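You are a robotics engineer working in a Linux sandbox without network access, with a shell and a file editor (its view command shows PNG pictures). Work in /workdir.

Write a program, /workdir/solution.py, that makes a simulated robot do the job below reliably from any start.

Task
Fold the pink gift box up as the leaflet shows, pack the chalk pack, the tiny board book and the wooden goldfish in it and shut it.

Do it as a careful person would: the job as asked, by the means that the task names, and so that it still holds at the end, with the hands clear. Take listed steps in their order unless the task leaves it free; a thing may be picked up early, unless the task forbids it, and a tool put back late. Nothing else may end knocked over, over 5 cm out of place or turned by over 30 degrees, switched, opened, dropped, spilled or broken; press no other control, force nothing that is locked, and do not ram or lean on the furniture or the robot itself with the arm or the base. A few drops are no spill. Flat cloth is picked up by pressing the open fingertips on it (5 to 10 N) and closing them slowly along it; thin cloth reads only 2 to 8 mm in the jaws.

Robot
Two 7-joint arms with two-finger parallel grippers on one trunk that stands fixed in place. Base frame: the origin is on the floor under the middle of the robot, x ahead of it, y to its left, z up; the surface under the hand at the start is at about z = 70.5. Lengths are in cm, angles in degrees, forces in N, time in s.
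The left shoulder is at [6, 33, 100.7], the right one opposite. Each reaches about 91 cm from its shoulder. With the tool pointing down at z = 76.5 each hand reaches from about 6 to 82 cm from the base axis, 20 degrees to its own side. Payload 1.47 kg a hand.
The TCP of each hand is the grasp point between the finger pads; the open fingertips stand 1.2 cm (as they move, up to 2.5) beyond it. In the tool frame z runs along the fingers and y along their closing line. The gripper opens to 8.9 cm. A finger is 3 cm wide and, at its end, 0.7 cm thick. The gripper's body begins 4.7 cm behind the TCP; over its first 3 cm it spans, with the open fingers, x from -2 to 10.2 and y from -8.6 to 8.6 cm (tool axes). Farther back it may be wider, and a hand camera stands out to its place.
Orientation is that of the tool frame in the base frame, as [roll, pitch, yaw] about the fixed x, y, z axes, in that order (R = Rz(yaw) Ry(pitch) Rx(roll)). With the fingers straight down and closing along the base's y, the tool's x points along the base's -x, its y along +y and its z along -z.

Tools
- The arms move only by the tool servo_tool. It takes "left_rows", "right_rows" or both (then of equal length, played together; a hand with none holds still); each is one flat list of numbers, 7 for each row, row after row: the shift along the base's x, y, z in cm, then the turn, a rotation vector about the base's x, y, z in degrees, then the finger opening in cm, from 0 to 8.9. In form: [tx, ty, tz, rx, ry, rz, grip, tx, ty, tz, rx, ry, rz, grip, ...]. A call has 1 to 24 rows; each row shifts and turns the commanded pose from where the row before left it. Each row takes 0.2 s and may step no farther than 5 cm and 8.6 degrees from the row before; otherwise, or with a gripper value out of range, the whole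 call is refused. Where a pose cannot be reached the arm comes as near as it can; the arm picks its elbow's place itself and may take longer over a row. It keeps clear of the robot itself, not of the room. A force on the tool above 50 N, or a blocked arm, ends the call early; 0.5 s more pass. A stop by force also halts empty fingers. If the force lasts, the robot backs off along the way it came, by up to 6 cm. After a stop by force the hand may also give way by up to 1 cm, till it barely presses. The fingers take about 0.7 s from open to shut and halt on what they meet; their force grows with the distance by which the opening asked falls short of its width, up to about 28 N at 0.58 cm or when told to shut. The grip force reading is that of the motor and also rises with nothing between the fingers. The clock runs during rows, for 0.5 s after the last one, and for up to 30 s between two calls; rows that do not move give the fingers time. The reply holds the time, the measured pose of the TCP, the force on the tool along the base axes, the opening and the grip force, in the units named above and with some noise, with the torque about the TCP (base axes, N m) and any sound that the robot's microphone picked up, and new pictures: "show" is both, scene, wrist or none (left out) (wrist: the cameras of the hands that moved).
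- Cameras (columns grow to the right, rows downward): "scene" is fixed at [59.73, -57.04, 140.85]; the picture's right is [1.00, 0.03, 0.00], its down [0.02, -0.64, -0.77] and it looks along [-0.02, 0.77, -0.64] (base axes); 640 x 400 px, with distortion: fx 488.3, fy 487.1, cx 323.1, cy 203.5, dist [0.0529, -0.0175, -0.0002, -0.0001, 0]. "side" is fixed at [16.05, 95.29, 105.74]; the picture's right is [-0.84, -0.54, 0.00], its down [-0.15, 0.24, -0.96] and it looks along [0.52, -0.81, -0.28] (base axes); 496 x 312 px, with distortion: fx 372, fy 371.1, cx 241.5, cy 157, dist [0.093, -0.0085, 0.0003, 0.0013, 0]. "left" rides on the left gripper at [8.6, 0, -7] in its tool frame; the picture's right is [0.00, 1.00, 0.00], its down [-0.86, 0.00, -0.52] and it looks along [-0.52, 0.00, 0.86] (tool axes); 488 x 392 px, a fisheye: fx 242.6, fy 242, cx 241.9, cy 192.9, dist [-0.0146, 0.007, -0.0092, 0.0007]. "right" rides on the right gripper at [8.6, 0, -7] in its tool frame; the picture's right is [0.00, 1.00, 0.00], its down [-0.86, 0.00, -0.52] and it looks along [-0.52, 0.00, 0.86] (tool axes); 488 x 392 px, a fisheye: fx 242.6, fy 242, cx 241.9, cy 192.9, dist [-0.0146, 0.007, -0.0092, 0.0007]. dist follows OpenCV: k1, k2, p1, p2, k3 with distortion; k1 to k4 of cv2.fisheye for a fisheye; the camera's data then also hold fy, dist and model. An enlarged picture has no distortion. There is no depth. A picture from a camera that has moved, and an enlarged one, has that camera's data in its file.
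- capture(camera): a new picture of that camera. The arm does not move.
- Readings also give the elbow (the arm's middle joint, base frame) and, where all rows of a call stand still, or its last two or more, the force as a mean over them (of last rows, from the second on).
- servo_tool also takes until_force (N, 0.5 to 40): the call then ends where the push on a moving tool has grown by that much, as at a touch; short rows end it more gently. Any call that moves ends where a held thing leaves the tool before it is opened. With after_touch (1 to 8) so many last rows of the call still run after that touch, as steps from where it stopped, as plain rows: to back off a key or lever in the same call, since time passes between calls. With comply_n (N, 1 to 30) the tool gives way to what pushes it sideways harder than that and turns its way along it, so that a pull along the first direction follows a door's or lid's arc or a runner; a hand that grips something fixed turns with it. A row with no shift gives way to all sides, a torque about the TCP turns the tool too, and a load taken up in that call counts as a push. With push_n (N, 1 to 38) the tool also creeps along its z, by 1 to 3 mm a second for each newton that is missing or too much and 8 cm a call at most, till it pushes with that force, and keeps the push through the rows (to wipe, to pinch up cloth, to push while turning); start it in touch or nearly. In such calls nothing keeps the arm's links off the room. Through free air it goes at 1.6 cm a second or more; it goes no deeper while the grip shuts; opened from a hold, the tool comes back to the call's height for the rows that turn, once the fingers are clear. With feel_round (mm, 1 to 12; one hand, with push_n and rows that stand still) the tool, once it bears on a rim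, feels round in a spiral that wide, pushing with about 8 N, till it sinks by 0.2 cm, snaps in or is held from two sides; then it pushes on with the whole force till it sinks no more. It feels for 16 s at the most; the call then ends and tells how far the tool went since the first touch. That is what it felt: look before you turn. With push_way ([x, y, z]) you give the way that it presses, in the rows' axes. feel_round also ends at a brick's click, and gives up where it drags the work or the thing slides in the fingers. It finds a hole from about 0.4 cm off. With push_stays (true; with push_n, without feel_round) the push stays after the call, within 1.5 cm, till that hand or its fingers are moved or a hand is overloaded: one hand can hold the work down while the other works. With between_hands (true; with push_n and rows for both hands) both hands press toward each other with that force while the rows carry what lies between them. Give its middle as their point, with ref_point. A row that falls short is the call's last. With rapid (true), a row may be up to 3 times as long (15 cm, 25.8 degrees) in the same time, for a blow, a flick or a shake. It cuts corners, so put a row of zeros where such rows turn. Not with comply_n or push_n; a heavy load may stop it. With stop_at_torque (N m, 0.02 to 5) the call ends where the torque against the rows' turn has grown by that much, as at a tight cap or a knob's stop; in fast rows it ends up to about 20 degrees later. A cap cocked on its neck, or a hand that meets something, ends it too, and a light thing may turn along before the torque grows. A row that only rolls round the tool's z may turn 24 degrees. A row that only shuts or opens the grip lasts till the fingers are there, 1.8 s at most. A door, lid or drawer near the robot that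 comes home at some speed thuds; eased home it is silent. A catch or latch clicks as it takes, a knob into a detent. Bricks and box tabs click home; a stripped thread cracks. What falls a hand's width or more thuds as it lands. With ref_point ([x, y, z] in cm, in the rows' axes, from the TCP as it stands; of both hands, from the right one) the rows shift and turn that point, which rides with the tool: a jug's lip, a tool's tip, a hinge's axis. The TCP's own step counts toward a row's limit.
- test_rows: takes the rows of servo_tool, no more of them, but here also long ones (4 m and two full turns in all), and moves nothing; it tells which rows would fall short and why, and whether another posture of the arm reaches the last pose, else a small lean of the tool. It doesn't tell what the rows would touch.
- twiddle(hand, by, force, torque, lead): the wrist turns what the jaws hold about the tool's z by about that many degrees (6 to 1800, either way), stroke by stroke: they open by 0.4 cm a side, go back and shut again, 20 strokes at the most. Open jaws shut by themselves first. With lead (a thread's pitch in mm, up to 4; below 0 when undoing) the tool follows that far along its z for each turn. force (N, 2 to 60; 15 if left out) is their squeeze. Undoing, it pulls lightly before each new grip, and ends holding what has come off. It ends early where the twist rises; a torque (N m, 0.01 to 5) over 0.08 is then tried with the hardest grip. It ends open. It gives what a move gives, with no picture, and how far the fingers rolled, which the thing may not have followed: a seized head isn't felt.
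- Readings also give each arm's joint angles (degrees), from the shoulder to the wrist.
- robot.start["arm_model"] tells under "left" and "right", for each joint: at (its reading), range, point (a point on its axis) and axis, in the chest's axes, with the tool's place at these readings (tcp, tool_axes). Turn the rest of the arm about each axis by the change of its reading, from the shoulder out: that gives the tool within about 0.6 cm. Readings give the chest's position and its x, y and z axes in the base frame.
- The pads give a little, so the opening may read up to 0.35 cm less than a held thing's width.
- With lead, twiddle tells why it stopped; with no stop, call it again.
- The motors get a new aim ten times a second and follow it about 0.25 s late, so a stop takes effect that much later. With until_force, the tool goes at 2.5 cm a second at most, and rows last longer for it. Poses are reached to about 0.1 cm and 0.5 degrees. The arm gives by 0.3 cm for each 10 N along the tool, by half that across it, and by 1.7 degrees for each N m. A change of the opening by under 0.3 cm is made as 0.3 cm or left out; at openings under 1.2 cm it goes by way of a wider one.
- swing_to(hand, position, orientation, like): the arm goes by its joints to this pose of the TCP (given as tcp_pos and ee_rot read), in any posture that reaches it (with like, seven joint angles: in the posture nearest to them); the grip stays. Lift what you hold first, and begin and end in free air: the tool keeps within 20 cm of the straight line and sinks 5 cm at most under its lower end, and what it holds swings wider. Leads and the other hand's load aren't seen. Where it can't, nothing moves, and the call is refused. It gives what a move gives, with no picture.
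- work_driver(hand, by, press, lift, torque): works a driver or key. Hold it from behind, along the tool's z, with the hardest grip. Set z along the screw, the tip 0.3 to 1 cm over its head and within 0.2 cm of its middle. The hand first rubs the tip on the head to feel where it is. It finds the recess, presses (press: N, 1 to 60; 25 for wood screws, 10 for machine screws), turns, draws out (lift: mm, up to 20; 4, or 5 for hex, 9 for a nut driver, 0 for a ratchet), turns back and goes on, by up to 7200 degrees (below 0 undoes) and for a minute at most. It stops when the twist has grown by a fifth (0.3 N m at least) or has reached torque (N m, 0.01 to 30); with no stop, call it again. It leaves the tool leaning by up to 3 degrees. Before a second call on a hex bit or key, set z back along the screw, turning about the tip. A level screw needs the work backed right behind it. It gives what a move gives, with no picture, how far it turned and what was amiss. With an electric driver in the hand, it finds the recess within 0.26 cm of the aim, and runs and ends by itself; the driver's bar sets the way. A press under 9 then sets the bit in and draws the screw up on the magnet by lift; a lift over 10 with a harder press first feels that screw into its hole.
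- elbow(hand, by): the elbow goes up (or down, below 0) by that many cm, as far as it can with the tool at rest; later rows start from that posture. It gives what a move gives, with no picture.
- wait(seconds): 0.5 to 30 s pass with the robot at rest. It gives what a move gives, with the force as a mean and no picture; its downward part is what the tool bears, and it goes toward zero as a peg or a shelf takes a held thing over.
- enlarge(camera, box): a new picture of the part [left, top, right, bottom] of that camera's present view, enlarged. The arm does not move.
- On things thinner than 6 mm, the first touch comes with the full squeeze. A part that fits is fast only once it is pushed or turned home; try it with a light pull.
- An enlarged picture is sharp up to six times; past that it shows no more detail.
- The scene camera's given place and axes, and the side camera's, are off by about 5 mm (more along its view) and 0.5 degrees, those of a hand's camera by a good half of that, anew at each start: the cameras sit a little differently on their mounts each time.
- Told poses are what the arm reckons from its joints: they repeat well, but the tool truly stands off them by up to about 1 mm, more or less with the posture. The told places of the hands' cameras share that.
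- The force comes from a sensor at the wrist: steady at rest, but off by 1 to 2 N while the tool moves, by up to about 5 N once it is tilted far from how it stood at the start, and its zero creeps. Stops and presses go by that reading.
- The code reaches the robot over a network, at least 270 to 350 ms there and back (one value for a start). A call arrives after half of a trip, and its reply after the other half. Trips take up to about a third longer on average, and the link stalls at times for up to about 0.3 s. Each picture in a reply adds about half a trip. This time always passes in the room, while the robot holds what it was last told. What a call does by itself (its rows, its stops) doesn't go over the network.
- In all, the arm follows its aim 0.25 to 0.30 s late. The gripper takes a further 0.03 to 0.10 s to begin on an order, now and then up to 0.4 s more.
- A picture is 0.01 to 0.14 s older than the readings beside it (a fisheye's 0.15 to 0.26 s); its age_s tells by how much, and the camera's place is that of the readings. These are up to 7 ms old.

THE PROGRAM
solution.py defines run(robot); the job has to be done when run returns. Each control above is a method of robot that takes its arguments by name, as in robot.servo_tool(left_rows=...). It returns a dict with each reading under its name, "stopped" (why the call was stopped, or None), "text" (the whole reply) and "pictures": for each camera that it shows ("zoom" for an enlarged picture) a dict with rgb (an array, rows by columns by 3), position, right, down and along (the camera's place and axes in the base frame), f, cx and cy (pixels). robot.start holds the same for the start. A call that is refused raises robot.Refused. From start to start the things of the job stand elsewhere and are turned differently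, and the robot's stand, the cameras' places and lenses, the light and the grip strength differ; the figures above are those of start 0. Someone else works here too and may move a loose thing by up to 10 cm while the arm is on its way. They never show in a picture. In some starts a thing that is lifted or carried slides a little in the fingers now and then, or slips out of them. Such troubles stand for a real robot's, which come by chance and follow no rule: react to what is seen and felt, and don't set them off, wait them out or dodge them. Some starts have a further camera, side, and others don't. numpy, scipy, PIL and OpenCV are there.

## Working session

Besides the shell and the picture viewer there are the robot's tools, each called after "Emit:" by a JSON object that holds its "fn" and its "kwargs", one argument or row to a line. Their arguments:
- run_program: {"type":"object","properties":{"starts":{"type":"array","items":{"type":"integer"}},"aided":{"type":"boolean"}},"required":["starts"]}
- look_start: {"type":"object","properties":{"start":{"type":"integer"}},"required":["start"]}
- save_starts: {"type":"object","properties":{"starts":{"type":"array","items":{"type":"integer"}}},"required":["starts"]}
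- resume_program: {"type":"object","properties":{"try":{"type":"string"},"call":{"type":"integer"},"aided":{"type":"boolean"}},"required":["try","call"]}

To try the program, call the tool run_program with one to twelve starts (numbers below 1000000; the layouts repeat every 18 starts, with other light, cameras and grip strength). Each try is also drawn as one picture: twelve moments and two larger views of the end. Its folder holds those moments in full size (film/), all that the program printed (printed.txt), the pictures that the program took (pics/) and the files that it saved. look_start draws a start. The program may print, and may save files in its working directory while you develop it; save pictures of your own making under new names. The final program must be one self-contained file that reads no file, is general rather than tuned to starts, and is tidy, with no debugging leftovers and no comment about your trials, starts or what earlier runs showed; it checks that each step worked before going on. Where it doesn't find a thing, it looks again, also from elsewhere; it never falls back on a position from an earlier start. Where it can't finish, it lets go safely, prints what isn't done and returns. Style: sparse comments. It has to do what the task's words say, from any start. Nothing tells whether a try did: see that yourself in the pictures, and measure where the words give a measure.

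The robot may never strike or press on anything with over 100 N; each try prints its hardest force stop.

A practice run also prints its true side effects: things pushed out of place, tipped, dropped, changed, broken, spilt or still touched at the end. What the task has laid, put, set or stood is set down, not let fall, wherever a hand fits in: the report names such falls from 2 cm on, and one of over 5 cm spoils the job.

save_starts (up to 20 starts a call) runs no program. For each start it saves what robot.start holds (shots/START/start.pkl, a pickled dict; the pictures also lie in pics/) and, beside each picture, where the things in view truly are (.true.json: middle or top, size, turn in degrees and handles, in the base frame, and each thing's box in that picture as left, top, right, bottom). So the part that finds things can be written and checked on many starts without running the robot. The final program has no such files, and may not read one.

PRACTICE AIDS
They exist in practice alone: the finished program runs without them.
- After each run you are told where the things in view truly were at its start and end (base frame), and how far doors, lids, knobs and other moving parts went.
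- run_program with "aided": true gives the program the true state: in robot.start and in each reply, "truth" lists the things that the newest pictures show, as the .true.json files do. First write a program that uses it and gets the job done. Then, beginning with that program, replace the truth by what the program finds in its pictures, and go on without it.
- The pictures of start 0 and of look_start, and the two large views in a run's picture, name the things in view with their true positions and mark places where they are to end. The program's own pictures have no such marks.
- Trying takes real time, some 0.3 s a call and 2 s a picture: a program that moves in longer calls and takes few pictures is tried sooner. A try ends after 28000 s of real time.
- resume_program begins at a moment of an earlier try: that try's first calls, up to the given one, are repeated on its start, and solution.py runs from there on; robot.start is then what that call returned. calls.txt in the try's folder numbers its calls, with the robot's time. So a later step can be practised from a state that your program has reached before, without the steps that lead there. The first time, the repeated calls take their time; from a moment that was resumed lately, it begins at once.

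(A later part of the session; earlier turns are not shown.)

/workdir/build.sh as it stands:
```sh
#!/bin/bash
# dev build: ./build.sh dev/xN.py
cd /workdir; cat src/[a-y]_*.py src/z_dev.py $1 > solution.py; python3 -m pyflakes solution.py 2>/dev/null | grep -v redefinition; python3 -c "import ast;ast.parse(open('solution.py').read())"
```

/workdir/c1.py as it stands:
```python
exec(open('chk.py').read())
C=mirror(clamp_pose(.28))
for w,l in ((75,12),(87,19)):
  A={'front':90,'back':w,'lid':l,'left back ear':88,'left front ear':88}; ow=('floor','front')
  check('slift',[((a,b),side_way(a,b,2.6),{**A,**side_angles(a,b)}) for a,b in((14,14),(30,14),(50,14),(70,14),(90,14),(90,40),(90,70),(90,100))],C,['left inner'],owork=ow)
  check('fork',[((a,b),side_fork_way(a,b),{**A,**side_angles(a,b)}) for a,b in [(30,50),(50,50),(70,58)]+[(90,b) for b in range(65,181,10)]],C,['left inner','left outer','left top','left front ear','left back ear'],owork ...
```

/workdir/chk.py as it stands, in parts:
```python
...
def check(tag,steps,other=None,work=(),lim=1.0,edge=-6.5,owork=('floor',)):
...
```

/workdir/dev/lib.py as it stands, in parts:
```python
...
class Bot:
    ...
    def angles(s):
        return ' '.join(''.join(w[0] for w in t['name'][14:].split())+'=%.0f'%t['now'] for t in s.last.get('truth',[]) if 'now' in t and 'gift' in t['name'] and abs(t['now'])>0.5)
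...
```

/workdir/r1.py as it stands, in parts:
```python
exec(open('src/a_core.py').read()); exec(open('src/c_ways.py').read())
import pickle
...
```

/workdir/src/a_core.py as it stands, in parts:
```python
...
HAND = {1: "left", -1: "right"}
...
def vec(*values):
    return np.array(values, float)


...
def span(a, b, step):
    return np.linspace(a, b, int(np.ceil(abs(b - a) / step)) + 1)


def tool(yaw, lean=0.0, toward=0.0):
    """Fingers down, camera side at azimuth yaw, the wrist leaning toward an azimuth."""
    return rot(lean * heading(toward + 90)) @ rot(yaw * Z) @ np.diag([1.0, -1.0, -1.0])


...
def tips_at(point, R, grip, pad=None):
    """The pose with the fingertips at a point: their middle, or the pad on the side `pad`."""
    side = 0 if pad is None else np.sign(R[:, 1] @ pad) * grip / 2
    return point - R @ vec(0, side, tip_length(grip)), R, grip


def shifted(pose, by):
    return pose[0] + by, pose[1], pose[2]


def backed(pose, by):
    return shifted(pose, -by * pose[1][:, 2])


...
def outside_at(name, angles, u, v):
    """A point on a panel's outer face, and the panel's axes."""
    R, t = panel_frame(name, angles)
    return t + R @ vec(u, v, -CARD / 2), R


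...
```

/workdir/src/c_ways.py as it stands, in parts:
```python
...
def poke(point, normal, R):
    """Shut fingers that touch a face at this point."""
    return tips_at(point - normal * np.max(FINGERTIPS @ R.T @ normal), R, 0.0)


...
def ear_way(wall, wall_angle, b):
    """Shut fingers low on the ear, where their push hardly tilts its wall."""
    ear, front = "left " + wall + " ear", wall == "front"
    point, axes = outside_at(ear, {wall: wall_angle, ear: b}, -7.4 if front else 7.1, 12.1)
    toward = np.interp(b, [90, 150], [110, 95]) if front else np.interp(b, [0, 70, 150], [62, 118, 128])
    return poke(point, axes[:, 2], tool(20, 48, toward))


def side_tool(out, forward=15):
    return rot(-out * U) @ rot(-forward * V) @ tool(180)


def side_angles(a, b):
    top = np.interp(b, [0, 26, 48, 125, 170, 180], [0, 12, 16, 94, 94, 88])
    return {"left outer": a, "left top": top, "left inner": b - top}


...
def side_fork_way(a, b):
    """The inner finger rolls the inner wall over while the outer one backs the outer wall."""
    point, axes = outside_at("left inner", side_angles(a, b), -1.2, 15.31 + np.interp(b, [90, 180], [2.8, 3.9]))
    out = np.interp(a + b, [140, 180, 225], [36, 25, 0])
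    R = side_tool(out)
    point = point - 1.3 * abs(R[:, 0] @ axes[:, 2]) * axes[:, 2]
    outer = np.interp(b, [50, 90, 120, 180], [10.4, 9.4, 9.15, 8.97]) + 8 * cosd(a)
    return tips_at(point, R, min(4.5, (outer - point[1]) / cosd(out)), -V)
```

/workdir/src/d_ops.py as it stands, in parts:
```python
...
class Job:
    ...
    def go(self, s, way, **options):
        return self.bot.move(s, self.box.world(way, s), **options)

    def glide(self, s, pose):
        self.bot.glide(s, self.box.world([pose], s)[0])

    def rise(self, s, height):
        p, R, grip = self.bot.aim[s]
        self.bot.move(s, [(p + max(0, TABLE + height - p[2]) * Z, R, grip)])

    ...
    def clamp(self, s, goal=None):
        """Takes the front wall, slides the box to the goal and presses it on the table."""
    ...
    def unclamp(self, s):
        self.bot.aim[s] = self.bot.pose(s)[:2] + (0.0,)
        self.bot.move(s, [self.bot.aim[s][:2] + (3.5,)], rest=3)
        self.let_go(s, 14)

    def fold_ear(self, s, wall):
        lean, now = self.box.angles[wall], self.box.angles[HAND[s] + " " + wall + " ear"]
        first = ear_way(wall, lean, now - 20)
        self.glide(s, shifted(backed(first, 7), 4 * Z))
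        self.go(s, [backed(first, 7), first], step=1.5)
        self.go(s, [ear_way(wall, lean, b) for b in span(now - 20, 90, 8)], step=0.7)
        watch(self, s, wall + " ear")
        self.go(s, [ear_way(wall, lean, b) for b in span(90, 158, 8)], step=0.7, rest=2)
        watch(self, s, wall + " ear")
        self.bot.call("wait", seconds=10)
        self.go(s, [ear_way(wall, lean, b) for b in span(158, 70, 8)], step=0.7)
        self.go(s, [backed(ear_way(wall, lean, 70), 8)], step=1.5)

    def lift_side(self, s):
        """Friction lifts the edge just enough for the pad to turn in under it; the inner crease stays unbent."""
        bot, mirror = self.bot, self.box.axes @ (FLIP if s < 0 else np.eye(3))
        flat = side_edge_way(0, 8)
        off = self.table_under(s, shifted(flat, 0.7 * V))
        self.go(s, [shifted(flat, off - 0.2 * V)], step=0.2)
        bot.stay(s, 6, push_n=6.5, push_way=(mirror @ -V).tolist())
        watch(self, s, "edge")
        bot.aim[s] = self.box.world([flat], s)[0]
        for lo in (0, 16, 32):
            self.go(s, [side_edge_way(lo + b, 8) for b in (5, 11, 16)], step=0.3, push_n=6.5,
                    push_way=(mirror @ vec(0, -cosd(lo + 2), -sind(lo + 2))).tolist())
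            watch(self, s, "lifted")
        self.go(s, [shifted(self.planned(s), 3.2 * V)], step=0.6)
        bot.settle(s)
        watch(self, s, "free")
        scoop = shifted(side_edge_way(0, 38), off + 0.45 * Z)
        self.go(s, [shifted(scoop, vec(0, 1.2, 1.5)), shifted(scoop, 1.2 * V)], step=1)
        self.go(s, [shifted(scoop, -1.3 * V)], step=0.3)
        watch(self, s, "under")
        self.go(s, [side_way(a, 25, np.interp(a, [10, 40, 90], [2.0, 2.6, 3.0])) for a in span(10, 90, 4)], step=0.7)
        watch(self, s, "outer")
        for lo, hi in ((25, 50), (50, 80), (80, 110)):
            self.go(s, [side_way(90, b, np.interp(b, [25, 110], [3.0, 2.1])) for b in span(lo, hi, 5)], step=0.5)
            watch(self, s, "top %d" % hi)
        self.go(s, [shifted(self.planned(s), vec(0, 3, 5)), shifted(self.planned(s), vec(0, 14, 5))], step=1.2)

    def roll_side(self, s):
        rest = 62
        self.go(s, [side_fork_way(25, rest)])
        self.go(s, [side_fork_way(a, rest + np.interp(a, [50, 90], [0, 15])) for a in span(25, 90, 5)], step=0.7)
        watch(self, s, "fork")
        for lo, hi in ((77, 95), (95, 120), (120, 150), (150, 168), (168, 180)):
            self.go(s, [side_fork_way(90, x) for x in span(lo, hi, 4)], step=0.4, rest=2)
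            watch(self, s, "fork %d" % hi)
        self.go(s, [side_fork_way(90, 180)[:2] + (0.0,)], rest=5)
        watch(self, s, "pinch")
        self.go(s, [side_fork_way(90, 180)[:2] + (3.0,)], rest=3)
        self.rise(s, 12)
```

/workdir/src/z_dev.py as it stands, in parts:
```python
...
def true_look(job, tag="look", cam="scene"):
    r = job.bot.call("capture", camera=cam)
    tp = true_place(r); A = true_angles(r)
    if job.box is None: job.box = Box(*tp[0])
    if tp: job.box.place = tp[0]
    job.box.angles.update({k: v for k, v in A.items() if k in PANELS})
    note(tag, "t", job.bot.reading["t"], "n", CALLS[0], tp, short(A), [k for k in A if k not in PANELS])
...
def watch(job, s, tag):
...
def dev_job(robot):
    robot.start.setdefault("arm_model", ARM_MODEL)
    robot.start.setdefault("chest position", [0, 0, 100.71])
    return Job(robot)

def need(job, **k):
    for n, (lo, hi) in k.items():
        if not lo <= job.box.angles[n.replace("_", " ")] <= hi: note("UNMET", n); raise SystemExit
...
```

Emit:
{"fn": "resume_program", "kwargs": {
  "try": "028_start2",
  "call": 168,
  "aided": true
}}

```text
start 2: the program ran to its end; ended at 481 s after 52 calls; force stops 0; side effects: gift box front is still touched; picture: runs/035_start2/film.png
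truly, at the start (base frame, cm): pink gift box middle [50.4, 26.2, 70.6], turned -85.0 degrees; chalk pack middle [53.6, -12.2, 71.9], turned -98.0 degrees; pink gift box inside top [50.8, 26.3, 70.8], turned -85.0 degrees; tiny board book middle [48.6, -22.7, 71.9], turned -81.0 degrees; wooden goldfish middle [44.8, -11.4, 71.9], turned -85.0 degrees; pink gift box right outer wall middle [51.3, 14.5, 70.6], turned to -0.0 degrees (shut 90.0, open 0.0); pink gift box front wall middle [42.1, 25.6, 70.6], turned to 0.0 degrees (shut 90.0, open 0.0); pink gift box right front ear middle [43.1, 14.7, 70.6], turned to -0.0 degrees (shut 90.0, open 0.0); pink gift box right wall top middle [51.6, 11.3, 70.6], turned to 0.0 degrees (shut 90.0, open 0.0); pink gift box back wall middle [58.7, 26.9, 70.6], turned to -0.0 degrees (shut 90.0, open 0.0); pink gift box right back ear middle [59.4, 16.0, 70.6], turned to 0.0 degrees (shut 90.0, open 0.0); pink gift box right inner wall middle [51.8, 8.1, 70.6], turned to 0.0 degrees (shut 90.0, open 0.0); wooden play tray middle [48.8, -18.2, 71.2], turned -93.0 degrees; pink gift box left outer wall middle [49.4, 37.9, 70.6], turned to -0.0 degrees (shut 90.0, open 0.0); pink gift box left front ear middle [41.4, 36.4, 70.6], turned to -0.0 degrees (shut 90.0, open 0.0); pink gift box left back ear middle [57.6, 37.7, 70.6], turned to 0.0 degrees (shut 90.0, open 0.0)
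truly, at the end (base frame, cm): pink gift box middle [43.2, 22.7, 70.7], turned -95.0 degrees; chalk pack middle [53.6, -12.2, 71.9], turned -98.0 degrees; pink gift box inside top [43.6, 22.7, 70.8], turned -95.0 degrees; tiny board book middle [48.6, -22.7, 71.9], turned -81.0 degrees; wooden goldfish middle [44.8, -11.4, 71.9], turned -85.0 degrees; pink gift box front wall middle [37.8, 23.2, 73.5], turned to 89.6 degrees (shut 90.0, open 0.0); pink gift box left inner wall middle [44.1, 32.5, 77.0], turned to 70.3 degrees (shut 90.0, open 0.0); pink gift box right front ear middle [36.9, 12.4, 73.4], turned to -1.1 degrees (shut 90.0, open 0.0); pink gift box left lid wing middle [49.8, 32.0, 81.6], turned to 0.0 degrees (shut 90.0, open 0.0); pink gift box left wall top middle [44.3, 35.1, 75.6], turned to 34.7 degrees (shut 90.0, open 0.0); pink gift box left front ear middle [40.9, 31.4, 73.4], turned to 90.0 degrees (shut 90.0, open 0.0); pink gift box right outer wall middle [42.2, 11.0, 70.7], turned to 0.1 degrees (shut 90.0, open 0.0); pink gift box left outer wall middle [44.1, 33.3, 72.9], turned to 51.9 degrees (shut 90.0, open 0.0); pink gift box left back ear middle [47.5, 31.0, 73.8], turned to 86.9 degrees (shut 90.0, open 0.0); pink gift box lid middle [48.9, 22.2, 81.6], turned to 17.2 degrees (shut 90.0, open 0.0); pink gift box right wall top middle [42.0, 7.8, 70.7], turned to 0.0 degrees (shut 90.0, open 0.0)
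truly, parts that move: pink gift box right outer wall turns from 90 (shut) to 0 (open) degrees: -0 at the start, -0 to 0.1 on the way, 0.1 at the end; pink gift box front wall turns from 90 (shut) to 0 (open) degrees: 0 at the start, 0 to 89.7 on the way, 89.6 at the end; pink gift box right front ear turns from 90 (shut) to 0 (open) degrees: -0 at the start, -1.1 to -0 on the way, -1.1 at the end; pink gift box right wall top turns from 90 (shut) to 0 (open) degrees: 0 at the start, 0 to 0.1 on the way, 0 at the end; pink gift box back wall turns from 90 (shut) to 0 (open) degrees: -0 at the start, -0 to 80.1 on the way, 80.1 at the end; pink gift box right back ear turns from 90 (shut) to 0 (open) degrees: 0 at the start, -1.2 to 0 on the way, -1.2 at the end; pink gift box right inner wall turns from 90 (shut) to 0 (open) degrees: 0 at the start, 0 to 0 on the way, 0 at the end; pink gift box left outer wall turns from 90 (shut) to 0 (open) degrees: -0 at the start, -0 to 90.7 on the way, 51.9 at the end
```

```bash
cd /workdir && ./lg
```

```text
== runs/035_start2
look t 396.3 n 1 (array([43.2, 22.8, -4.7]), 0, 70.7) back=75 front=90 lfe=93 lid=17 rbe=-1 rfe=-1 []
table -0.03794939742225198
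  edge       err [0.17 0.43 0.09] [ 0. -0. -0.] F [-0.   6.5  0.4] w 4.97 | back=75 front=90 lbe=88 lfe=93 rbe=-1 rfe=-1 | d [ 0.  -0.1 -0.5] tilt 0 n 11
  lifted     err [0.2  0.22 0.03] [ 0. -0.  0.] F [-0.4  5.   1.2] w 4.97 | back=75 front=90 lbe=88 lfe=93 li=6 lo=2 lt=6 rbe=-1 rfe=-1 | d [ 0.  -0.1 -0.5] tilt 0 n 13
  lifted     err [0.19 0.16 0.1 ] [ 0. -0.  0.] F [0.1 6.4 1.7] w 4.97 | back=75 front=90 lbe=88 lfe=93 li=14 lo=2 lt=14 rfe=-1 | d [ 0.  -0.1 -0.4] tilt 0 n 15
  lifted     err [0.16 0.06 0.09] [ 0. -0.  0.] F [-1.  5.  3.] w 4.97 | back=75 front=90 lbe=88 lfe=93 li=26 lt=20 rfe=-1 | d [ 0.  -0.2 -0.4] tilt 0 n 17
  free       err [0. 0. 0.] [0. 0. 0.] F [-0.  -0.1  0.2] w 4.83 | back=75 front=90 lbe=88 lfe=93 li=8 lt=5 rbe=-1 rfe=-1 | d [ 0.  -0.1 -0.2] tilt 0 n 20
  under      err [ 0.02 -0.02  0.07] [ 0. -0.  0.] F [0.  0.8 0.2] w 4.83 | back=75 front=90 lbe=88 lfe=93 li=11 lo=1 lt=8 rbe=-1 rfe=-1 | d [ 0.  -0.1 -0.2] tilt 0 n 23
  outer      err [-0.   -0.03  0.03] [0. 0. 0.] F [0.6 0.9 0.6] w 4.83 | front=90 lbe=89 lfe=93 li=14 lo=89 lt=11 lid=17 rfe=-1 | d [ 0.  -0.1 -0.1] tilt 0 n 26
  top 50     err [0.03 0.15 0.08] [ 0. -0.  0.] F [0.3 3.2 0.9] w 4.88 | front=90 lbe=92 lfe=95 li=22 lo=91 lt=21 lid=17 rfe=-1 | d [ 0.  -0.2 -0.3] tilt 0 n 28
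  top 80     err [0.03 0.1  0.13] [0. 0. 0.] F [0.8 1.9 2.5] w 4.88 | front=90 lbe=96 lfe=98 li=23 lo=91 lt=56 lid=17 rfe=-1 | d [ 0.  -0.2 -0.3] tilt 0 n 30
  top 110    err [0.01 0.03 0.12] [ 0. -0.  0.] F [0.8 1.1 4.3] w 4.92 | back=76 front=90 lbe=100 lfe=97 li=40 lo=91 lt=66 lid=17 rfe=-1 | d [ 0.  -0.2 -0.2] tilt 0 n 32
LIFT t 452.0 n 34 (array([43.2 , 22.7 , -4.86]), 0, 70.7) back=76 front=90 lfe=93 li=18 lo=51 lt=33 rbe=-1 rfe=-1 []
  fork       err [0.03 0.07 0.05] [ 0. -0.  0.] F [1.1 0.6 1.3] w 4.39 | front=90 lbe=94 lfe=93 li=25 lo=90 lt=50 lid=17 rfe=-1 | d [0.  0.  0.1] tilt 0 n 37
  fork 95    err [0.   0.07 0.04] [-0. -0.  0.] F [-0.1  1.1  1.9] w 4.39 | front=90 lbe=96 lfe=93 li=33 lo=90 lt=60 lid=17 rfe=-1 | d [0.  0.  0.1] tilt 0 n 39
  fork 120   err [0.07 0.03 0.09] [ 0. -0.  0.] F [0.2 0.3 3.6] w 4.12 | back=76 front=90 lbe=97 lfe=93 li=57 lo=90 lt=63 lid=17 rfe=-1 | d [0. 0. 0.] tilt 0 n 41
  fork 150   err [ 0.07 -0.04  0.15] [-0. -0.  0.] F [-0.2 -1.4  4.4] w 2.97 | back=76 front=90 lbe=89 lfe=93 li=94 lo=88 lt=56 rfe=-1 | d [0. 0. 0.] tilt 0 n 43
  fork 168   err [ 0.05 -0.11  0.47] [-0. -0.  0.] F [-2.5 -4.4 13.2] w 2.05 | back=77 front=90 lbe=89 lfe=92 li=110 lo=89 lt=53 rfe=-1 | d [0. 0. 0.] tilt 0 n 45
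  fork 180   err [ 0.06 -0.15  0.4 ] [-0. -0.  0.] F [-1.4 -4.8 10.5] w 1.20 | back=78 front=90 lbe=90 lfe=90 li=122 lo=90 lt=53 rfe=-1 | d [0. 0. 0.] tilt 0 n 47
  pinch      err [ 0.06 -0.02  0.31] [ 0. -0. -0.] F [-0.7 -3.8  9.6] w 0.92 | back=80 front=90 lbe=90 lfe=90 li=122 lo=90 lt=58 rfe=-1 | d [ 0.   0.  -0.1] tilt 0 n 49
SIDE t 480.9 n 52 (array([43.2 , 22.7 , -4.94]), 0, 70.7) front=90 lbe=87 lfe=90 li=70 lo=52 lt=35 lid=17 rfe=-1 []
```

```bash
cd /workdir && python3 - <<'E'
p='src/c_ways.py'; s=open(p).read()
s=s.replace('''def side_tool(''','''def upright_way(a):
    """Shut fingers behind the back wall, near its end."""
    point, axes = outside_at("back", {"back": a}, 9.4, 7.2)
    return poke(point, axes[:, 2], tool(20, 48, 62))


def side_tool(''')
open(p,'w').write(s)
p='src/d_ops.py'; s=open(p).read()
s=s.replace('''    def lift_side(''','''    def stand_back_up(self, s):
        first = upright_way(55)
        self.glide(s, shifted(backed(first, 7), 4 * Z))
        self.go(s, [backed(first, 7), first], step=1.5)
        self.go(s, [upright_way(a) for a in span(55, 93, 8)], step=0.5, rest=2)
        watch(self, s, "upright")
        self.go(s, [upright_way(70), backed(upright_way(70), 8)], step=1.0)

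    def lift_side(''')
open(p,'w').write(s)
E
cat > dev/x6.py <<'E'
@guarded
def run(robot):
    job = dev_job(robot); bot = job.bot
    true_look(job)
    job.stand_back_up(1); job.rise(1, 16); true_look(job, "UP"); need(job, back=(80, 95))
    job.lift_side(1); true_look(job, "LIFT"); need(job, left_outer=(40, 60))
    job.roll_side(1); true_look(job, "SIDE", "left")
E
./build.sh dev/x6.py; cat >> c1.py <<'E'
  check('up',[(a,upright_way(a),{**A,'back':max(a,w)}) for a in (55,65,75,85,93)]+[(d,backed(upright_way(55),d),A) for d in (3,7)],C,['back'],owork=ow)
E
python3 c1.py | grep ^up
```

```text
up | hands 14.3@93 | other link/front 0.2@55; blackbox/left wing 0.3@75; f-/left back ear 0.3@75; f+/lid 0.5@75; f-/lid 0.5@75; f+/left wing 0.5@75; f-/left wing 0.5@75; f+/left back ear 0.7@75; other f+/right front ear 0.9@55; other f-/right front ear 0.9@55
up | hands 14.3@93 | other link/front 0.2@55; f-/left back ear 0.5@93; f-/lid 0.6@93; f+/lid 0.6@93; f-/left wing 0.7@93; f+/left wing 0.7@93; other f+/right front ear 0.9@55; other f-/right front ear 0.9@55; f+/left back ear 1.0@93
```

Emit:
{"fn": "resume_program", "kwargs": {
  "try": "028_start2",
  "call": 168,
  "aided": true
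}}

```text
start 2: the program ran to its end; ended at 465 s after 41 calls; force stops 0; side effects: gift box front is still touched; picture: runs/036_start2/film.png
truly, at the start (base frame, cm): pink gift box middle [50.4, 26.2, 70.6], turned -85.0 degrees; chalk pack middle [53.6, -12.2, 71.9], turned -98.0 degrees; pink gift box inside top [50.8, 26.3, 70.8], turned -85.0 degrees; tiny board book middle [48.6, -22.7, 71.9], turned -81.0 degrees; wooden goldfish middle [44.8, -11.4, 71.9], turned -85.0 degrees; pink gift box right outer wall middle [51.3, 14.5, 70.6], turned to -0.0 degrees (shut 90.0, open 0.0); pink gift box front wall middle [42.1, 25.6, 70.6], turned to 0.0 degrees (shut 90.0, open 0.0); pink gift box right front ear middle [43.1, 14.7, 70.6], turned to -0.0 degrees (shut 90.0, open 0.0); pink gift box right wall top middle [51.6, 11.3, 70.6], turned to 0.0 degrees (shut 90.0, open 0.0); pink gift box back wall middle [58.7, 26.9, 70.6], turned to -0.0 degrees (shut 90.0, open 0.0); pink gift box right back ear middle [59.4, 16.0, 70.6], turned to 0.0 degrees (shut 90.0, open 0.0); pink gift box right inner wall middle [51.8, 8.1, 70.6], turned to 0.0 degrees (shut 90.0, open 0.0); wooden play tray middle [48.8, -18.2, 71.2], turned -93.0 degrees; pink gift box left outer wall middle [49.4, 37.9, 70.6], turned to -0.0 degrees (shut 90.0, open 0.0); pink gift box left front ear middle [41.4, 36.4, 70.6], turned to -0.0 degrees (shut 90.0, open 0.0); pink gift box left back ear middle [57.6, 37.7, 70.6], turned to 0.0 degrees (shut 90.0, open 0.0)
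truly, at the end (base frame, cm): pink gift box middle [43.3, 22.6, 70.7], turned -95.0 degrees; chalk pack middle [53.6, -12.2, 71.9], turned -98.0 degrees; pink gift box inside top [43.7, 22.5, 70.8], turned -95.0 degrees; tiny board book middle [48.6, -22.7, 71.9], turned -81.0 degrees; wooden goldfish middle [44.8, -11.4, 71.9], turned -85.0 degrees; pink gift box front wall middle [37.9, 23.1, 73.5], turned to 89.6 degrees (shut 90.0, open 0.0); pink gift box right front ear middle [36.9, 12.2, 73.4], turned to -1.1 degrees (shut 90.0, open 0.0); pink gift box left inner wall middle [44.3, 34.0, 78.6], turned to 6.0 degrees (shut 90.0, open 0.0); pink gift box right outer wall middle [42.2, 10.9, 70.7], turned to 0.2 degrees (shut 90.0, open 0.0); pink gift box left wall top middle [44.4, 34.9, 75.5], turned to 50.1 degrees (shut 90.0, open 0.0); pink gift box left lid wing middle [49.1, 31.9, 81.7], turned to -0.4 degrees (shut 90.0, open 0.0); pink gift box back wall middle [48.9, 22.1, 73.6], turned to 85.2 degrees (shut 90.0, open 0.0); pink gift box right wall top middle [41.9, 7.7, 70.7], turned to 0.1 degrees (shut 90.0, open 0.0); pink gift box right back ear middle [48.0, 11.3, 73.4], turned to -1.2 degrees (shut 90.0, open 0.0); pink gift box lid middle [48.3, 22.1, 81.6], turned to 14.4 degrees (shut 90.0, open 0.0); pink gift box left front ear middle [41.0, 31.2, 73.4], turned to 92.8 degrees (shut 90.0, open 0.0)
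truly, parts that move: pink gift box right outer wall turns from 90 (shut) to 0 (open) degrees: -0 at the start, -0 to 0.2 on the way, 0.2 at the end; pink gift box front wall turns from 90 (shut) to 0 (open) degrees: 0 at the start, 0 to 91 on the way, 89.6 at the end; pink gift box right front ear turns from 90 (shut) to 0 (open) degrees: -0 at the start, -1.1 to -0 on the way, -1.1 at the end; pink gift box right wall top turns from 90 (shut) to 0 (open) degrees: 0 at the start, 0 to 0.1 on the way, 0.1 at the end; pink gift box back wall turns from 90 (shut) to 0 (open) degrees: -0 at the start, -0 to 92.5 on the way, 85.2 at the end; pink gift box right back ear turns from 90 (shut) to 0 (open) degrees: 0 at the start, -1.2 to 0 on the way, -1.2 at the end; pink gift box right inner wall turns from 90 (shut) to 0 (open) degrees: 0 at the start, 0 to 0 on the way, 0 at the end; pink gift box left outer wall turns from 90 (shut) to 0 (open) degrees: -0 at the start, -0 to 90.5 on the way, 90.5 at the end
```

```bash
cd /workdir && ./lg
```

```text
== runs/036_start2
look t 396.3 n 1 (array([43.2, 22.8, -4.7]), 0, 70.7) back=75 front=90 lfe=93 lid=17 rbe=-1 rfe=-1 []
  upright    err [-0.    0.01 -0.02] [ 0.  0. -0.] F [1.4 0.8 0.2] w 0.00 | back=92 front=91 lbe=88 lfe=93 lid=14 rfe=-1 | d [ 0.1 -0.1 -0.2] tilt 1 n 5
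UP t 409.6 n 8 (array([43.3, 22.7, -4.7]), 0, 70.7) back=86 front=90 lfe=93 lid=14 rbe=-1 rfe=-1 []
table -0.03794939742225198
  edge       err [0.02 0.43 0.02] [ 0. -0.  0.] F [1.  6.9 0.6] w 4.97 | back=85 front=90 lbe=88 lfe=93 rbe=-1 rfe=-1 | d [ 0.  -0.1 -0.2] tilt 0 n 18
  lifted     err [ 0.05  0.21 -0.01] [ 0. -0.  0.] F [-0.   5.3  0.7] w 4.92 | back=85 front=90 lbe=88 lfe=93 li=6 lo=2 lt=6 rbe=-1 rfe=-1 | d [ 0.  -0.1 -0.2] tilt 0 n 20
  lifted     err [0.04 0.24 0.03] [ 0. -0.  0.] F [0.5 5.7 1.7] w 4.92 | back=85 front=90 lbe=88 lfe=93 li=13 lo=3 lt=13 rfe=-1 | d [ 0.  -0.1 -0.2] tilt 0 n 22
  lifted     err [0.05 0.16 0.06] [ 0. -0.  0.] F [0.1 5.6 3. ] w 4.92 | back=85 front=90 lbe=88 lfe=93 li=18 lt=27 rfe=-1 | d [ 0.  -0.2 -0.2] tilt 0 n 24
  free       err [0. 0. 0.] [0. 0. 0.] F [0.  0.1 0.1] w 4.83 | back=85 front=90 lfe=93 li=4 lt=9 rbe=-1 rfe=-1 | d [-0.1 -0.1 -0.2] tilt 0 n 27
  under      err [-0.05  0.01 -0.02] [ 0. -0. -0.] F [0.3 0.9 0. ] w 4.83 | back=85 front=90 lbe=88 lfe=93 li=6 lo=1 lt=12 rbe=-1 rfe=-1 | d [-0.1 -0.1 -0.2] tilt 0 n 30
  outer      err [-0.05  0.01  0.  ] [ 0. -0. -0.] F [0.6 1.  0.6] w 4.83 | flap=1 front=90 lbe=89 lfe=93 li=9 lo=89 lt=16 lid=14 rfe=-1 | d [ 0.  -0.1 -0.1] tilt 0 n 33
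  top 50     err [0.03 0.16 0.02] [ 0. -0.  0.] F [-0.5  3.2  1.4] w 4.88 | flap=1 front=90 lbe=91 lfe=93 li=14 lo=90 lt=27 lid=14 rfe=-1 | d [ 0.  -0.1 -0.4] tilt 0 n 35
  top 80     err [0.02 0.11 0.07] [ 0. -0. -0.] F [1.2 2.  2.4] w 4.83 | flap=1 front=90 lbe=92 lfe=93 li=15 lo=90 lt=64 lid=14 rfe=-1 | d [ 0.  -0.1 -0.3] tilt 0 n 37
  top 110    err [0.02 0.01 0.06] [ 0. -0. -0.] F [0.6 0.8 3.9] w 5.15 | back=85 front=90 lbe=91 lfe=93 li=17 lo=90 lt=95 lid=14 rfe=-1 | d [ 0.  -0.1 -0.4] tilt 0 n 39
LIFT t 464.9 n 41 (array([43.3 , 22.6 , -5.22]), 0, 70.7) back=85 front=90 lfe=93 li=6 lt=50 lid=14 rbe=-1 rfe=-1 []
UNMET left_outer
```

```bash
cd /workdir && cat > dev/x6.py <<'E'
@guarded
def run(robot):
    job = dev_job(robot); bot = job.bot
    true_look(job)
    job.roll_side(1); true_look(job, "SIDE", "left")
E
./build.sh dev/x6.py
```

```text
(no output)
```

Emit:
{"fn": "resume_program", "kwargs": {
  "try": "036_start2",
  "call": 209,
  "aided": true
}}

```text
start 2: the program ran to its end; ended at 495 s after 19 calls; force stops 0; side effects: gift box front is still touched; picture: runs/037_start2/film.png
truly, at the start (base frame, cm): pink gift box middle [50.4, 26.2, 70.6], turned -85.0 degrees; chalk pack middle [53.6, -12.2, 71.9], turned -98.0 degrees; pink gift box inside top [50.8, 26.3, 70.8], turned -85.0 degrees; tiny board book middle [48.6, -22.7, 71.9], turned -81.0 degrees; wooden goldfish middle [44.8, -11.4, 71.9], turned -85.0 degrees; pink gift box right outer wall middle [51.3, 14.5, 70.6], turned to -0.0 degrees (shut 90.0, open 0.0); pink gift box front wall middle [42.1, 25.6, 70.6], turned to 0.0 degrees (shut 90.0, open 0.0); pink gift box right front ear middle [43.1, 14.7, 70.6], turned to -0.0 degrees (shut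 90.0, open 0.0); pink gift box right wall top middle [51.6, 11.3, 70.6], turned to 0.0 degrees (shut 90.0, open 0.0); pink gift box back wall middle [58.7, 26.9, 70.6], turned to -0.0 degrees (shut 90.0, open 0.0); pink gift box right back ear middle [59.4, 16.0, 70.6], turned to 0.0 degrees (shut 90.0, open 0.0); pink gift box right inner wall middle [51.8, 8.1, 70.6], turned to 0.0 degrees (shut 90.0, open 0.0); wooden play tray middle [48.8, -18.2, 71.2], turned -93.0 degrees; pink gift box left outer wall middle [49.4, 37.9, 70.6], turned to -0.0 degrees (shut 90.0, open 0.0); pink gift box left front ear middle [41.4, 36.4, 70.6], turned to -0.0 degrees (shut 90.0, open 0.0); pink gift box left back ear middle [57.6, 37.7, 70.6], turned to 0.0 degrees (shut 90.0, open 0.0)
truly, at the end (base frame, cm): pink gift box middle [43.2, 22.6, 70.7], turned -95.0 degrees; chalk pack middle [53.6, -12.2, 71.9], turned -98.0 degrees; pink gift box inside top [43.6, 22.6, 70.8], turned -95.0 degrees; tiny board book middle [48.6, -22.7, 71.9], turned -81.0 degrees; wooden goldfish middle [44.8, -11.4, 71.9], turned -85.0 degrees; pink gift box front wall middle [37.8, 23.1, 73.5], turned to 89.6 degrees (shut 90.0, open 0.0); pink gift box left wall top middle [44.0, 31.1, 76.5], turned to 80.4 degrees (shut 90.0, open 0.0); pink gift box right front ear middle [36.9, 12.3, 73.4], turned to -1.1 degrees (shut 90.0, open 0.0); pink gift box left lid wing middle [48.6, 32.0, 81.6], turned to -0.4 degrees (shut 90.0, open 0.0); pink gift box left inner wall middle [43.9, 30.7, 73.7], turned to 98.8 degrees (shut 90.0, open 0.0); pink gift box left outer wall middle [44.0, 31.4, 73.6], turned to 89.6 degrees (shut 90.0, open 0.0); pink gift box right outer wall middle [42.2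, 10.9, 70.7], turned to 0.9 degrees (shut 90.0, open 0.0); pink gift box left back ear middle [47.1, 30.8, 73.5], turned to 89.5 degrees (shut 90.0, open 0.0); pink gift box lid middle [47.7, 22.2, 81.6], turned to 14.4 degrees (shut 90.0, open 0.0); pink gift box tuck flap middle [46.0, 22.4, 89.1], turned to 1.3 degrees (shut 90.0, open 0.0); pink gift box back wall middle [48.7, 22.1, 73.6], turned to 87.9 degrees (shut 90.0, open 0.0)
truly, parts that move: pink gift box right outer wall turns from 90 (shut) to 0 (open) degrees: -0 at the start, -0 to 1.2 on the way, 0.9 at the end; pink gift box front wall turns from 90 (shut) to 0 (open) degrees: 0 at the start, 0 to 91 on the way, 89.6 at the end; pink gift box right front ear turns from 90 (shut) to 0 (open) degrees: -0 at the start, -1.1 to -0 on the way, -1.1 at the end; pink gift box right wall top turns from 90 (shut) to 0 (open) degrees: 0 at the start, 0 to 0.1 on the way, 0.1 at the end; pink gift box back wall turns from 90 (shut) to 0 (open) degrees: -0 at the start, -0 to 92.5 on the way, 87.9 at the end; pink gift box right back ear turns from 90 (shut) to 0 (open) degrees: 0 at the start, -1.2 to 0 on the way, -1.2 at the end; pink gift box right inner wall turns from 90 (shut) to 0 (open) degrees: 0 at the start, 0 to 0 on the way, 0 at the end; pink gift box left outer wall turns from 90 (shut) to 0 (open) degrees: -0 at the start, -0 to 90.5 on the way, 89.6 at the end
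```

```bash
cd /workdir && ./lg
```

```text
== runs/037_start2
look t 465.2 n 1 (array([43.3 , 22.6 , -5.22]), 0, 70.7) back=85 front=90 lfe=93 li=6 lt=50 lid=14 rbe=-1 rfe=-1 []
  fork       err [-0.07 -0.05  0.06] [-0. -0. -0.] F [0.3 0.3 0.7] w 4.44 | back=85 front=90 lbe=89 lfe=93 li=8 lo=87 lt=68 lid=14 rfe=-1 | d [0.  0.  0.2] tilt 0 n 4
  fork 95    err [-0.02 -0.    0.02] [-0. -0. -0.] F [-0.2  0.3  1.3] w 4.49 | back=85 front=90 lbe=89 lfe=93 li=10 lo=88 lt=81 lid=14 rfe=-1 | d [0.  0.  0.2] tilt 0 n 6
  fork 120   err [ 0.02 -0.03  0.09] [ 0. -0.  0.] F [0.7 0.2 2.6] w 3.91 | back=86 front=90 lbe=90 lfe=93 li=19 lo=90 lt=98 lid=14 rfe=-1 | d [0.  0.  0.2] tilt 0 n 8
  fork 150   err [-0.   -0.07  0.11] [-0.  0.  0.] F [-0.1 -1.2  2.5] w 2.92 | back=86 front=90 lbe=90 lfe=92 li=48 lo=90 lt=99 lid=14 rfe=-1 | d [-0.1  0.   0.2] tilt 0 n 10
  fork 168   err [-0.06 -0.17  0.35] [-0. -0.  0.] F [-2.7 -2.9  9.5] w 2.21 | back=86 front=90 lbe=89 lfe=89 li=64 lo=89 lt=97 lid=14 rfe=-1 ro=1 | d [-0.1  0.   0.2] tilt 0 n 12
  fork 180   err [-0.01 -0.42  0.57] [-1.  0.  0.] F [-4.5 -8.4 16.9] w 2.00 | back=86 front=90 lbe=89 lfe=89 li=75 lo=89 lt=89 lid=14 rfe=-1 ro=1 | d [0. 0. 0.] tilt 0 n 14
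  pinch      err [ 0.   -0.4   0.57] [-1.  0.  0.] F [-4.5 -7.8 16.3] w 1.96 | back=86 front=90 lbe=89 lfe=89 li=76 lo=89 lt=89 lid=14 rfe=-1 ro=1 | d [0. 0. 0.] tilt 0 n 16
   ! 17 ['heard: click, click']
SIDE t 494.6 n 19 (array([43.2 , 22.6 , -4.96]), 0, 70.7) flap=1 front=90 lbe=90 lfe=90 li=99 lo=90 lt=80 lid=14 rfe=-1 ro=1 []
```

```bash
cd /workdir && python3 - <<'E'
p='src/c_ways.py'; s=open(p).read()
s=s.replace("np.interp(b, [90, 180], [2.8, 3.9])","np.interp(b, [90, 150, 180], [2.8, 4.2, 3.55])")
s=s.replace("[0, 26, 48, 125, 170, 180], [0, 12, 16, 94, 94, 88]","[0, 26, 48, 115, 162, 180], [0, 14, 27, 97, 97, 82]")
open(p,'w').write(s)
p='src/d_ops.py'; s=open(p).read()
s=s.replace("rest = 62\n","rest = 57\n").replace("((77, 95), (95, 120)","((72, 95), (95, 120)")
s=s.replace('''        self.go(s, [backed(ear_way(wall, lean, 70), 8)], step=1.5)
''','''        self.go(s, [backed(ear_way(wall, lean, 70), 8)], step=1.5)
        self.box.angles[HAND[s] + " " + wall + " ear"] = 90
''')
open(p,'w').write(s)
E
cat > dev/x6.py <<'E'
@guarded
def run(robot):
    job = dev_job(robot); bot = job.bot
    true_look(job)
    job.unclamp(-1); job.glide(-1, tips_at(vec(-2, 22, 24), tool(20), 0)); true_look(job, "FREE")
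    job.clamp(1); true_look(job, "CLAMP")
    job.fold_ear(-1, "back"); job.rise(-1, 16); true_look(job, "BEAR")
    job.fold_ear(-1, "front"); job.rise(-1, 16); true_look(job, "FEAR"); need(job, right_front_ear=(70, 110), right_back_ear=(70, 110))
    job.stand_back_up(-1); job.rise(-1, 16); true_look(job, "UP"); need(job, back=(80, 95))
    job.lift_side(-1); true_look(job, "LIFT"); need(job, right_top=(30, 60))
    job.roll_side(-1); true_look(job, "SIDE", "right")
E
./build.sh dev/x6.py
```

```text
(no output)
```

Emit:
{"fn": "resume_program", "kwargs": {
  "try": "037_start2",
  "call": 228,
  "aided": true
}}

```text
start 2: the program ran to its end; ended at 658 s after 79 calls; force stops 0; side effects: gift box front is still touched; picture: runs/038_start2/film.png
truly, at the start (base frame, cm): pink gift box middle [50.4, 26.2, 70.6], turned -85.0 degrees; chalk pack middle [53.6, -12.2, 71.9], turned -98.0 degrees; pink gift box inside top [50.8, 26.3, 70.8], turned -85.0 degrees; tiny board book middle [48.6, -22.7, 71.9], turned -81.0 degrees; wooden goldfish middle [44.8, -11.4, 71.9], turned -85.0 degrees; pink gift box right outer wall middle [51.3, 14.5, 70.6], turned to -0.0 degrees (shut 90.0, open 0.0); pink gift box front wall middle [42.1, 25.6, 70.6], turned to 0.0 degrees (shut 90.0, open 0.0); pink gift box right front ear middle [43.1, 14.7, 70.6], turned to -0.0 degrees (shut 90.0, open 0.0); pink gift box right wall top middle [51.6, 11.3, 70.6], turned to 0.0 degrees (shut 90.0, open 0.0); pink gift box back wall middle [58.7, 26.9, 70.6], turned to -0.0 degrees (shut 90.0, open 0.0); pink gift box right back ear middle [59.4, 16.0, 70.6], turned to 0.0 degrees (shut 90.0, open 0.0); pink gift box right inner wall middle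 [51.8, 8.1, 70.6], turned to 0.0 degrees (shut 90.0, open 0.0); wooden play tray middle [48.8, -18.2, 71.2], turned -93.0 degrees; pink gift box left outer wall middle [49.4, 37.9, 70.6], turned to -0.0 degrees (shut 90.0, open 0.0); pink gift box left front ear middle [41.4, 36.4, 70.6], turned to -0.0 degrees (shut 90.0, open 0.0); pink gift box left back ear middle [57.6, 37.7, 70.6], turned to 0.0 degrees (shut 90.0, open 0.0)
truly, at the end (base frame, cm): pink gift box middle [43.7, 23.0, 70.7], turned -95.0 degrees; chalk pack middle [53.6, -12.2, 71.9], turned -98.0 degrees; pink gift box inside top [44.1, 23.0, 70.9], turned -95.0 degrees; tiny board book middle [48.6, -22.7, 71.9], turned -81.0 degrees; wooden goldfish middle [44.8, -11.4, 71.9], turned -85.0 degrees; pink gift box front wall middle [38.3, 23.5, 73.5], turned to 90.1 degrees (shut 90.0, open 0.0); pink gift box left wall top middle [44.4, 31.5, 76.6], turned to 80.4 degrees (shut 90.0, open 0.0); pink gift box left inner wall middle [44.4, 31.1, 73.8], turned to 98.8 degrees (shut 90.0, open 0.0); pink gift box left outer wall middle [44.5, 31.8, 73.7], turned to 89.6 degrees (shut 90.0, open 0.0); pink gift box right inner wall middle [42.3, 8.1, 77.8], turned to -1.8 degrees (shut 90.0, open 0.0); pink gift box left back ear middle [47.5, 31.2, 73.6], turned to 89.5 degrees (shut 90.0, open 0.0); pink gift box right wall top middle [42.5, 10.3, 75.5], turned to -2.5 degrees (shut 90.0, open 0.0); pink gift box right lid wing middle [47.4, 12.8, 81.9], turned to -9.6 degrees (shut 90.0, open 0.0); pink gift box back wall middle [49.1, 22.5, 73.7], turned to 89.3 degrees (shut 90.0, open 0.0); pink gift box left lid wing middle [48.8, 32.4, 81.8], turned to -0.6 degrees (shut 90.0, open 0.0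); pink gift box lid middle [47.9, 22.6, 81.7], turned to 12.6 degrees (shut 90.0, open 0.0)
truly, parts that move: pink gift box right outer wall turns from 90 (shut) to 0 (open) degrees: -0 at the start, -0 to 91.7 on the way, 91.7 at the end; pink gift box front wall turns from 90 (shut) to 0 (open) degrees: 0 at the start, 0 to 90.1 on the way, 90.1 at the end; pink gift box right front ear turns from 90 (shut) to 0 (open) degrees: -0 at the start, -1.1 to 154.9 on the way, 142.2 at the end; pink gift box right wall top turns from 90 (shut) to 0 (open) degrees: 0 at the start, -16.6 to 21.3 on the way, -2.5 at the end; pink gift box back wall turns from 90 (shut) to 0 (open) degrees: -0 at the start, -0 to 89.5 on the way, 89.3 at the end; pink gift box right back ear turns from 90 (shut) to 0 (open) degrees: 0 at the start, -1.2 to 157.9 on the way, 142.5 at the end; pink gift box right inner wall turns from 90 (shut) to 0 (open) degrees: 0 at the start, -20.1 to 26 on the way, -1.8 at the end; pink gift box left outer wall turns from 90 (shut) to 0 (open) degrees: -0 at the start, -0 to 90.3 on the way, 89.6 at the end
```

```bash
cd /workdir && ./lg | cut -c1-190
```

```text
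== runs/038_start2
look t 494.9 n 1 (array([43.2 , 22.6 , -4.96]), 0, 70.7) flap=1 front=90 lbe=90 lfe=90 li=99 lo=90 lt=80 lid=14 rfe=-1 ro=1 []
FREE t 506.8 n 8 (array([43.3 , 22.7 , -5.02]), 0, 70.6) back=88 flap=1 front=90 lbe=90 lfe=90 li=99 lo=90 lt=80 lid=14 []
  clamp      err [0.02 0.04 0.06] [-0. -0. -0.] F [-0.7  1.1  3.5] w 0.28 | back=88 flap=1 front=90 lbe=90 lfe=90 li=99 lo=90 lt=80 lid=14 rfe=-1 | d [ 0.1 -0.1 -0.2] tilt 0 n 14
  clamped    err [0.03 0.04 0.06] [-0. -0. -0.] F [-1.7  0.3 10.5] w 0.28 | back=88 flap=1 front=90 lbe=90 lfe=90 li=99 lo=90 lt=80 lid=14 rfe=-1 | d [ 0.1 -0.1 -0.2] tilt 0 n 16
CLAMP t 523.2 n 17 (array([43.4, 22.6, -5.2]), 0, 70.7) back=88 flap=1 front=90 lbe=90 lfe=90 li=99 lo=90 lt=80 lid=14 rfe=-1 []
  back ear   err [ 0.12 -0.07  0.14] [ 0. -0. -0.] F [ 0.5 -0.8 -1.5] w 0.00 | front=90 lfe=90 li=99 lo=90 lt=80 rbe=89 rfe=-1 ro=1 | d [0. 0. 0.] tilt 0 n 21
  back ear   err [ 0.13 -0.07  0.13] [0. 0. 0.] F [-1.  -0.3 -1. ] w 0.00 | back=89 front=90 lfe=90 li=99 lo=90 lt=80 rbe=158 rfe=-1 ro=1 | d [0.1 0.  0.3] tilt 0 n 23
BEAR t 557.1 n 28 (array([43.5, 22.6, -4.7]), 0, 70.7) back=89 front=90 lbe=90 lfe=90 li=99 lo=90 lt=80 lid=14 rfe=-1 []
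  front ear  err [ 0.06 -0.04  0.07] [-0. -0. -0.] F [-1.  -1.8 -1.5] w 0.00 | front=90 lbe=90 lfe=90 li=99 lo=90 lt=80 rbe=94 rfe=86 ro=1 | d [ 0.   0.  -0.2] tilt 0 n 32
  front ear  err [0.06 0.   0.16] [-0.  0. -0.] F [ 0.8 -0.9 -1.2] w 0.00 | front=90 lbe=90 lfe=90 li=99 lo=90 lt=80 rbe=94 rfe=155 ro=1 | d [ 0.   0.  -0.5] tilt 0 n 34
FEAR t 586.8 n 39 (array([43.5, 22.6, -5.2]), 0, 70.7) back=89 front=90 lbe=90 lfe=90 li=99 lo=90 lt=80 lid=14 rfe=92 []
  upright    err [0.2  0.01 0.11] [ 0.  0. -0.] F [ 1.3 -1.  -1.4] w 0.00 | back=89 front=90 lbe=90 lfe=90 li=99 lo=90 lt=80 lid=14 rbe=94 ro=1 | d [0. 0. 0.] tilt 0 n 43
UP t 600.4 n 46 (array([43.5, 22.6, -5.2]), 0, 70.7) back=90 front=90 lbe=90 lfe=90 li=99 lo=90 lt=80 lid=14 rfe=92 []
table -0.047949397422257095
  edge       err [ 0.07 -0.47 -0.02] [-1.  0.  0.] F [-0.6 -6.8  2. ] w 4.97 | front=90 lbe=90 lfe=90 li=99 lo=90 lt=80 rbe=94 rfe=92 | d [0. 0. 0.] tilt 0 n 56
  lifted     err [ 0.08 -0.29 -0.24] [-0.  0.  0.] F [ 0.7 -6.4 -0.3] w 4.97 | front=90 lbe=90 lfe=90 li=99 lo=90 lt=80 rbe=94 rfe=92 ri=5 ro=2 rt=5 | d [0.  0.1 0.2] tilt 0 n 58
  lifted     err [ 0.14 -0.24 -0.08] [-1.  0.  0.] F [-0.3 -7.1  0.7] w 4.97 | front=90 lbe=90 lfe=90 li=99 lo=90 lt=80 rbe=94 rfe=92 ri=14 ro=2 rt=14 | d [0.  0.1 0.3] tilt 0 n 60
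  lifted     err [ 0.11 -0.11  0.  ] [-0.  0.  0.] F [ 0.1 -5.5  1.8] w 4.92 | front=90 lbe=90 lfe=90 li=99 lo=90 lt=80 rfe=92 ri=26 rt=21 | d [0.  0.1 0.3] tilt 0 n 62
  free       err [0. 0. 0.] [0. 0. 0.] F [-0.1 -0.5 -0.9] w 4.83 | front=90 lbe=90 lfe=90 li=99 lo=90 lt=80 ri=8 rt=6 | d [0.  0.1 0.2] tilt 0 n 65
  under      err [-0.01  0.02  0.02] [ 0.  0. -0.] F [-0.3 -1.2 -1.3] w 4.83 | front=90 lbe=90 lfe=90 li=99 lo=90 lt=80 rbe=94 rfe=92 ri=11 ro=1 rt=8 | d [0.  0.1 0.2] tilt 0 n 68
  outer      err [ 0.4  -0.99 -0.41] [-1.  0. -0.] F [  1.3 -16.8  -1.9] w 5.31 | front=90 lbe=90 lfe=90 li=99 lo=90 lt=80 rfe=92 ri=-20 ro=84 rt=-14 rw=-1 | d [0.3 0.9 1.6] tilt 4 n 71
  top 50     err [ 0.55 -1.37 -0.34] [-1.  0. -1.] F [  0.8 -23.8   1. ] w 5.41 | front=90 lfe=90 li=99 lo=90 lt=80 rbe=94 rfe=92 ri=-18 ro=84 rt=-17 rw=-2 | d [0.5 1.  2.4] tilt 5 n 73
  top 80     err [ 0.68 -1.56 -0.32] [-2.  0. -1.] F [  1.4 -26.3   3.2] w 5.47 | front=89 lfe=90 li=99 lo=90 lt=80 rbe=118 rfe=117 ri=-9 ro=91 rt=2 rw=-12 | d [0.6 1.6 2.5] tilt 1 n 75
  top 110    err [ 1.19 -2.16 -0.24] [-2.  0. -1.] F [  4.4 -35.5   5.9] w 5.68 | front=89 lfe=90 li=99 lo=90 lt=80 rbe=142 rfe=142 ri=-5 ro=92 rt=-2 rw=-12 | d [0.7 2.2 3.5] tilt 0 n 77
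LIFT t 657.5 n 79 (array([43.7 , 23.  , -5.22]), 1, 70.7) back=89 front=90 lbe=90 lfe=90 li=99 lo=90 lt=80 lw=-1 ri=-2 rt=-2 rw=-10 []
UNMET right_top
```

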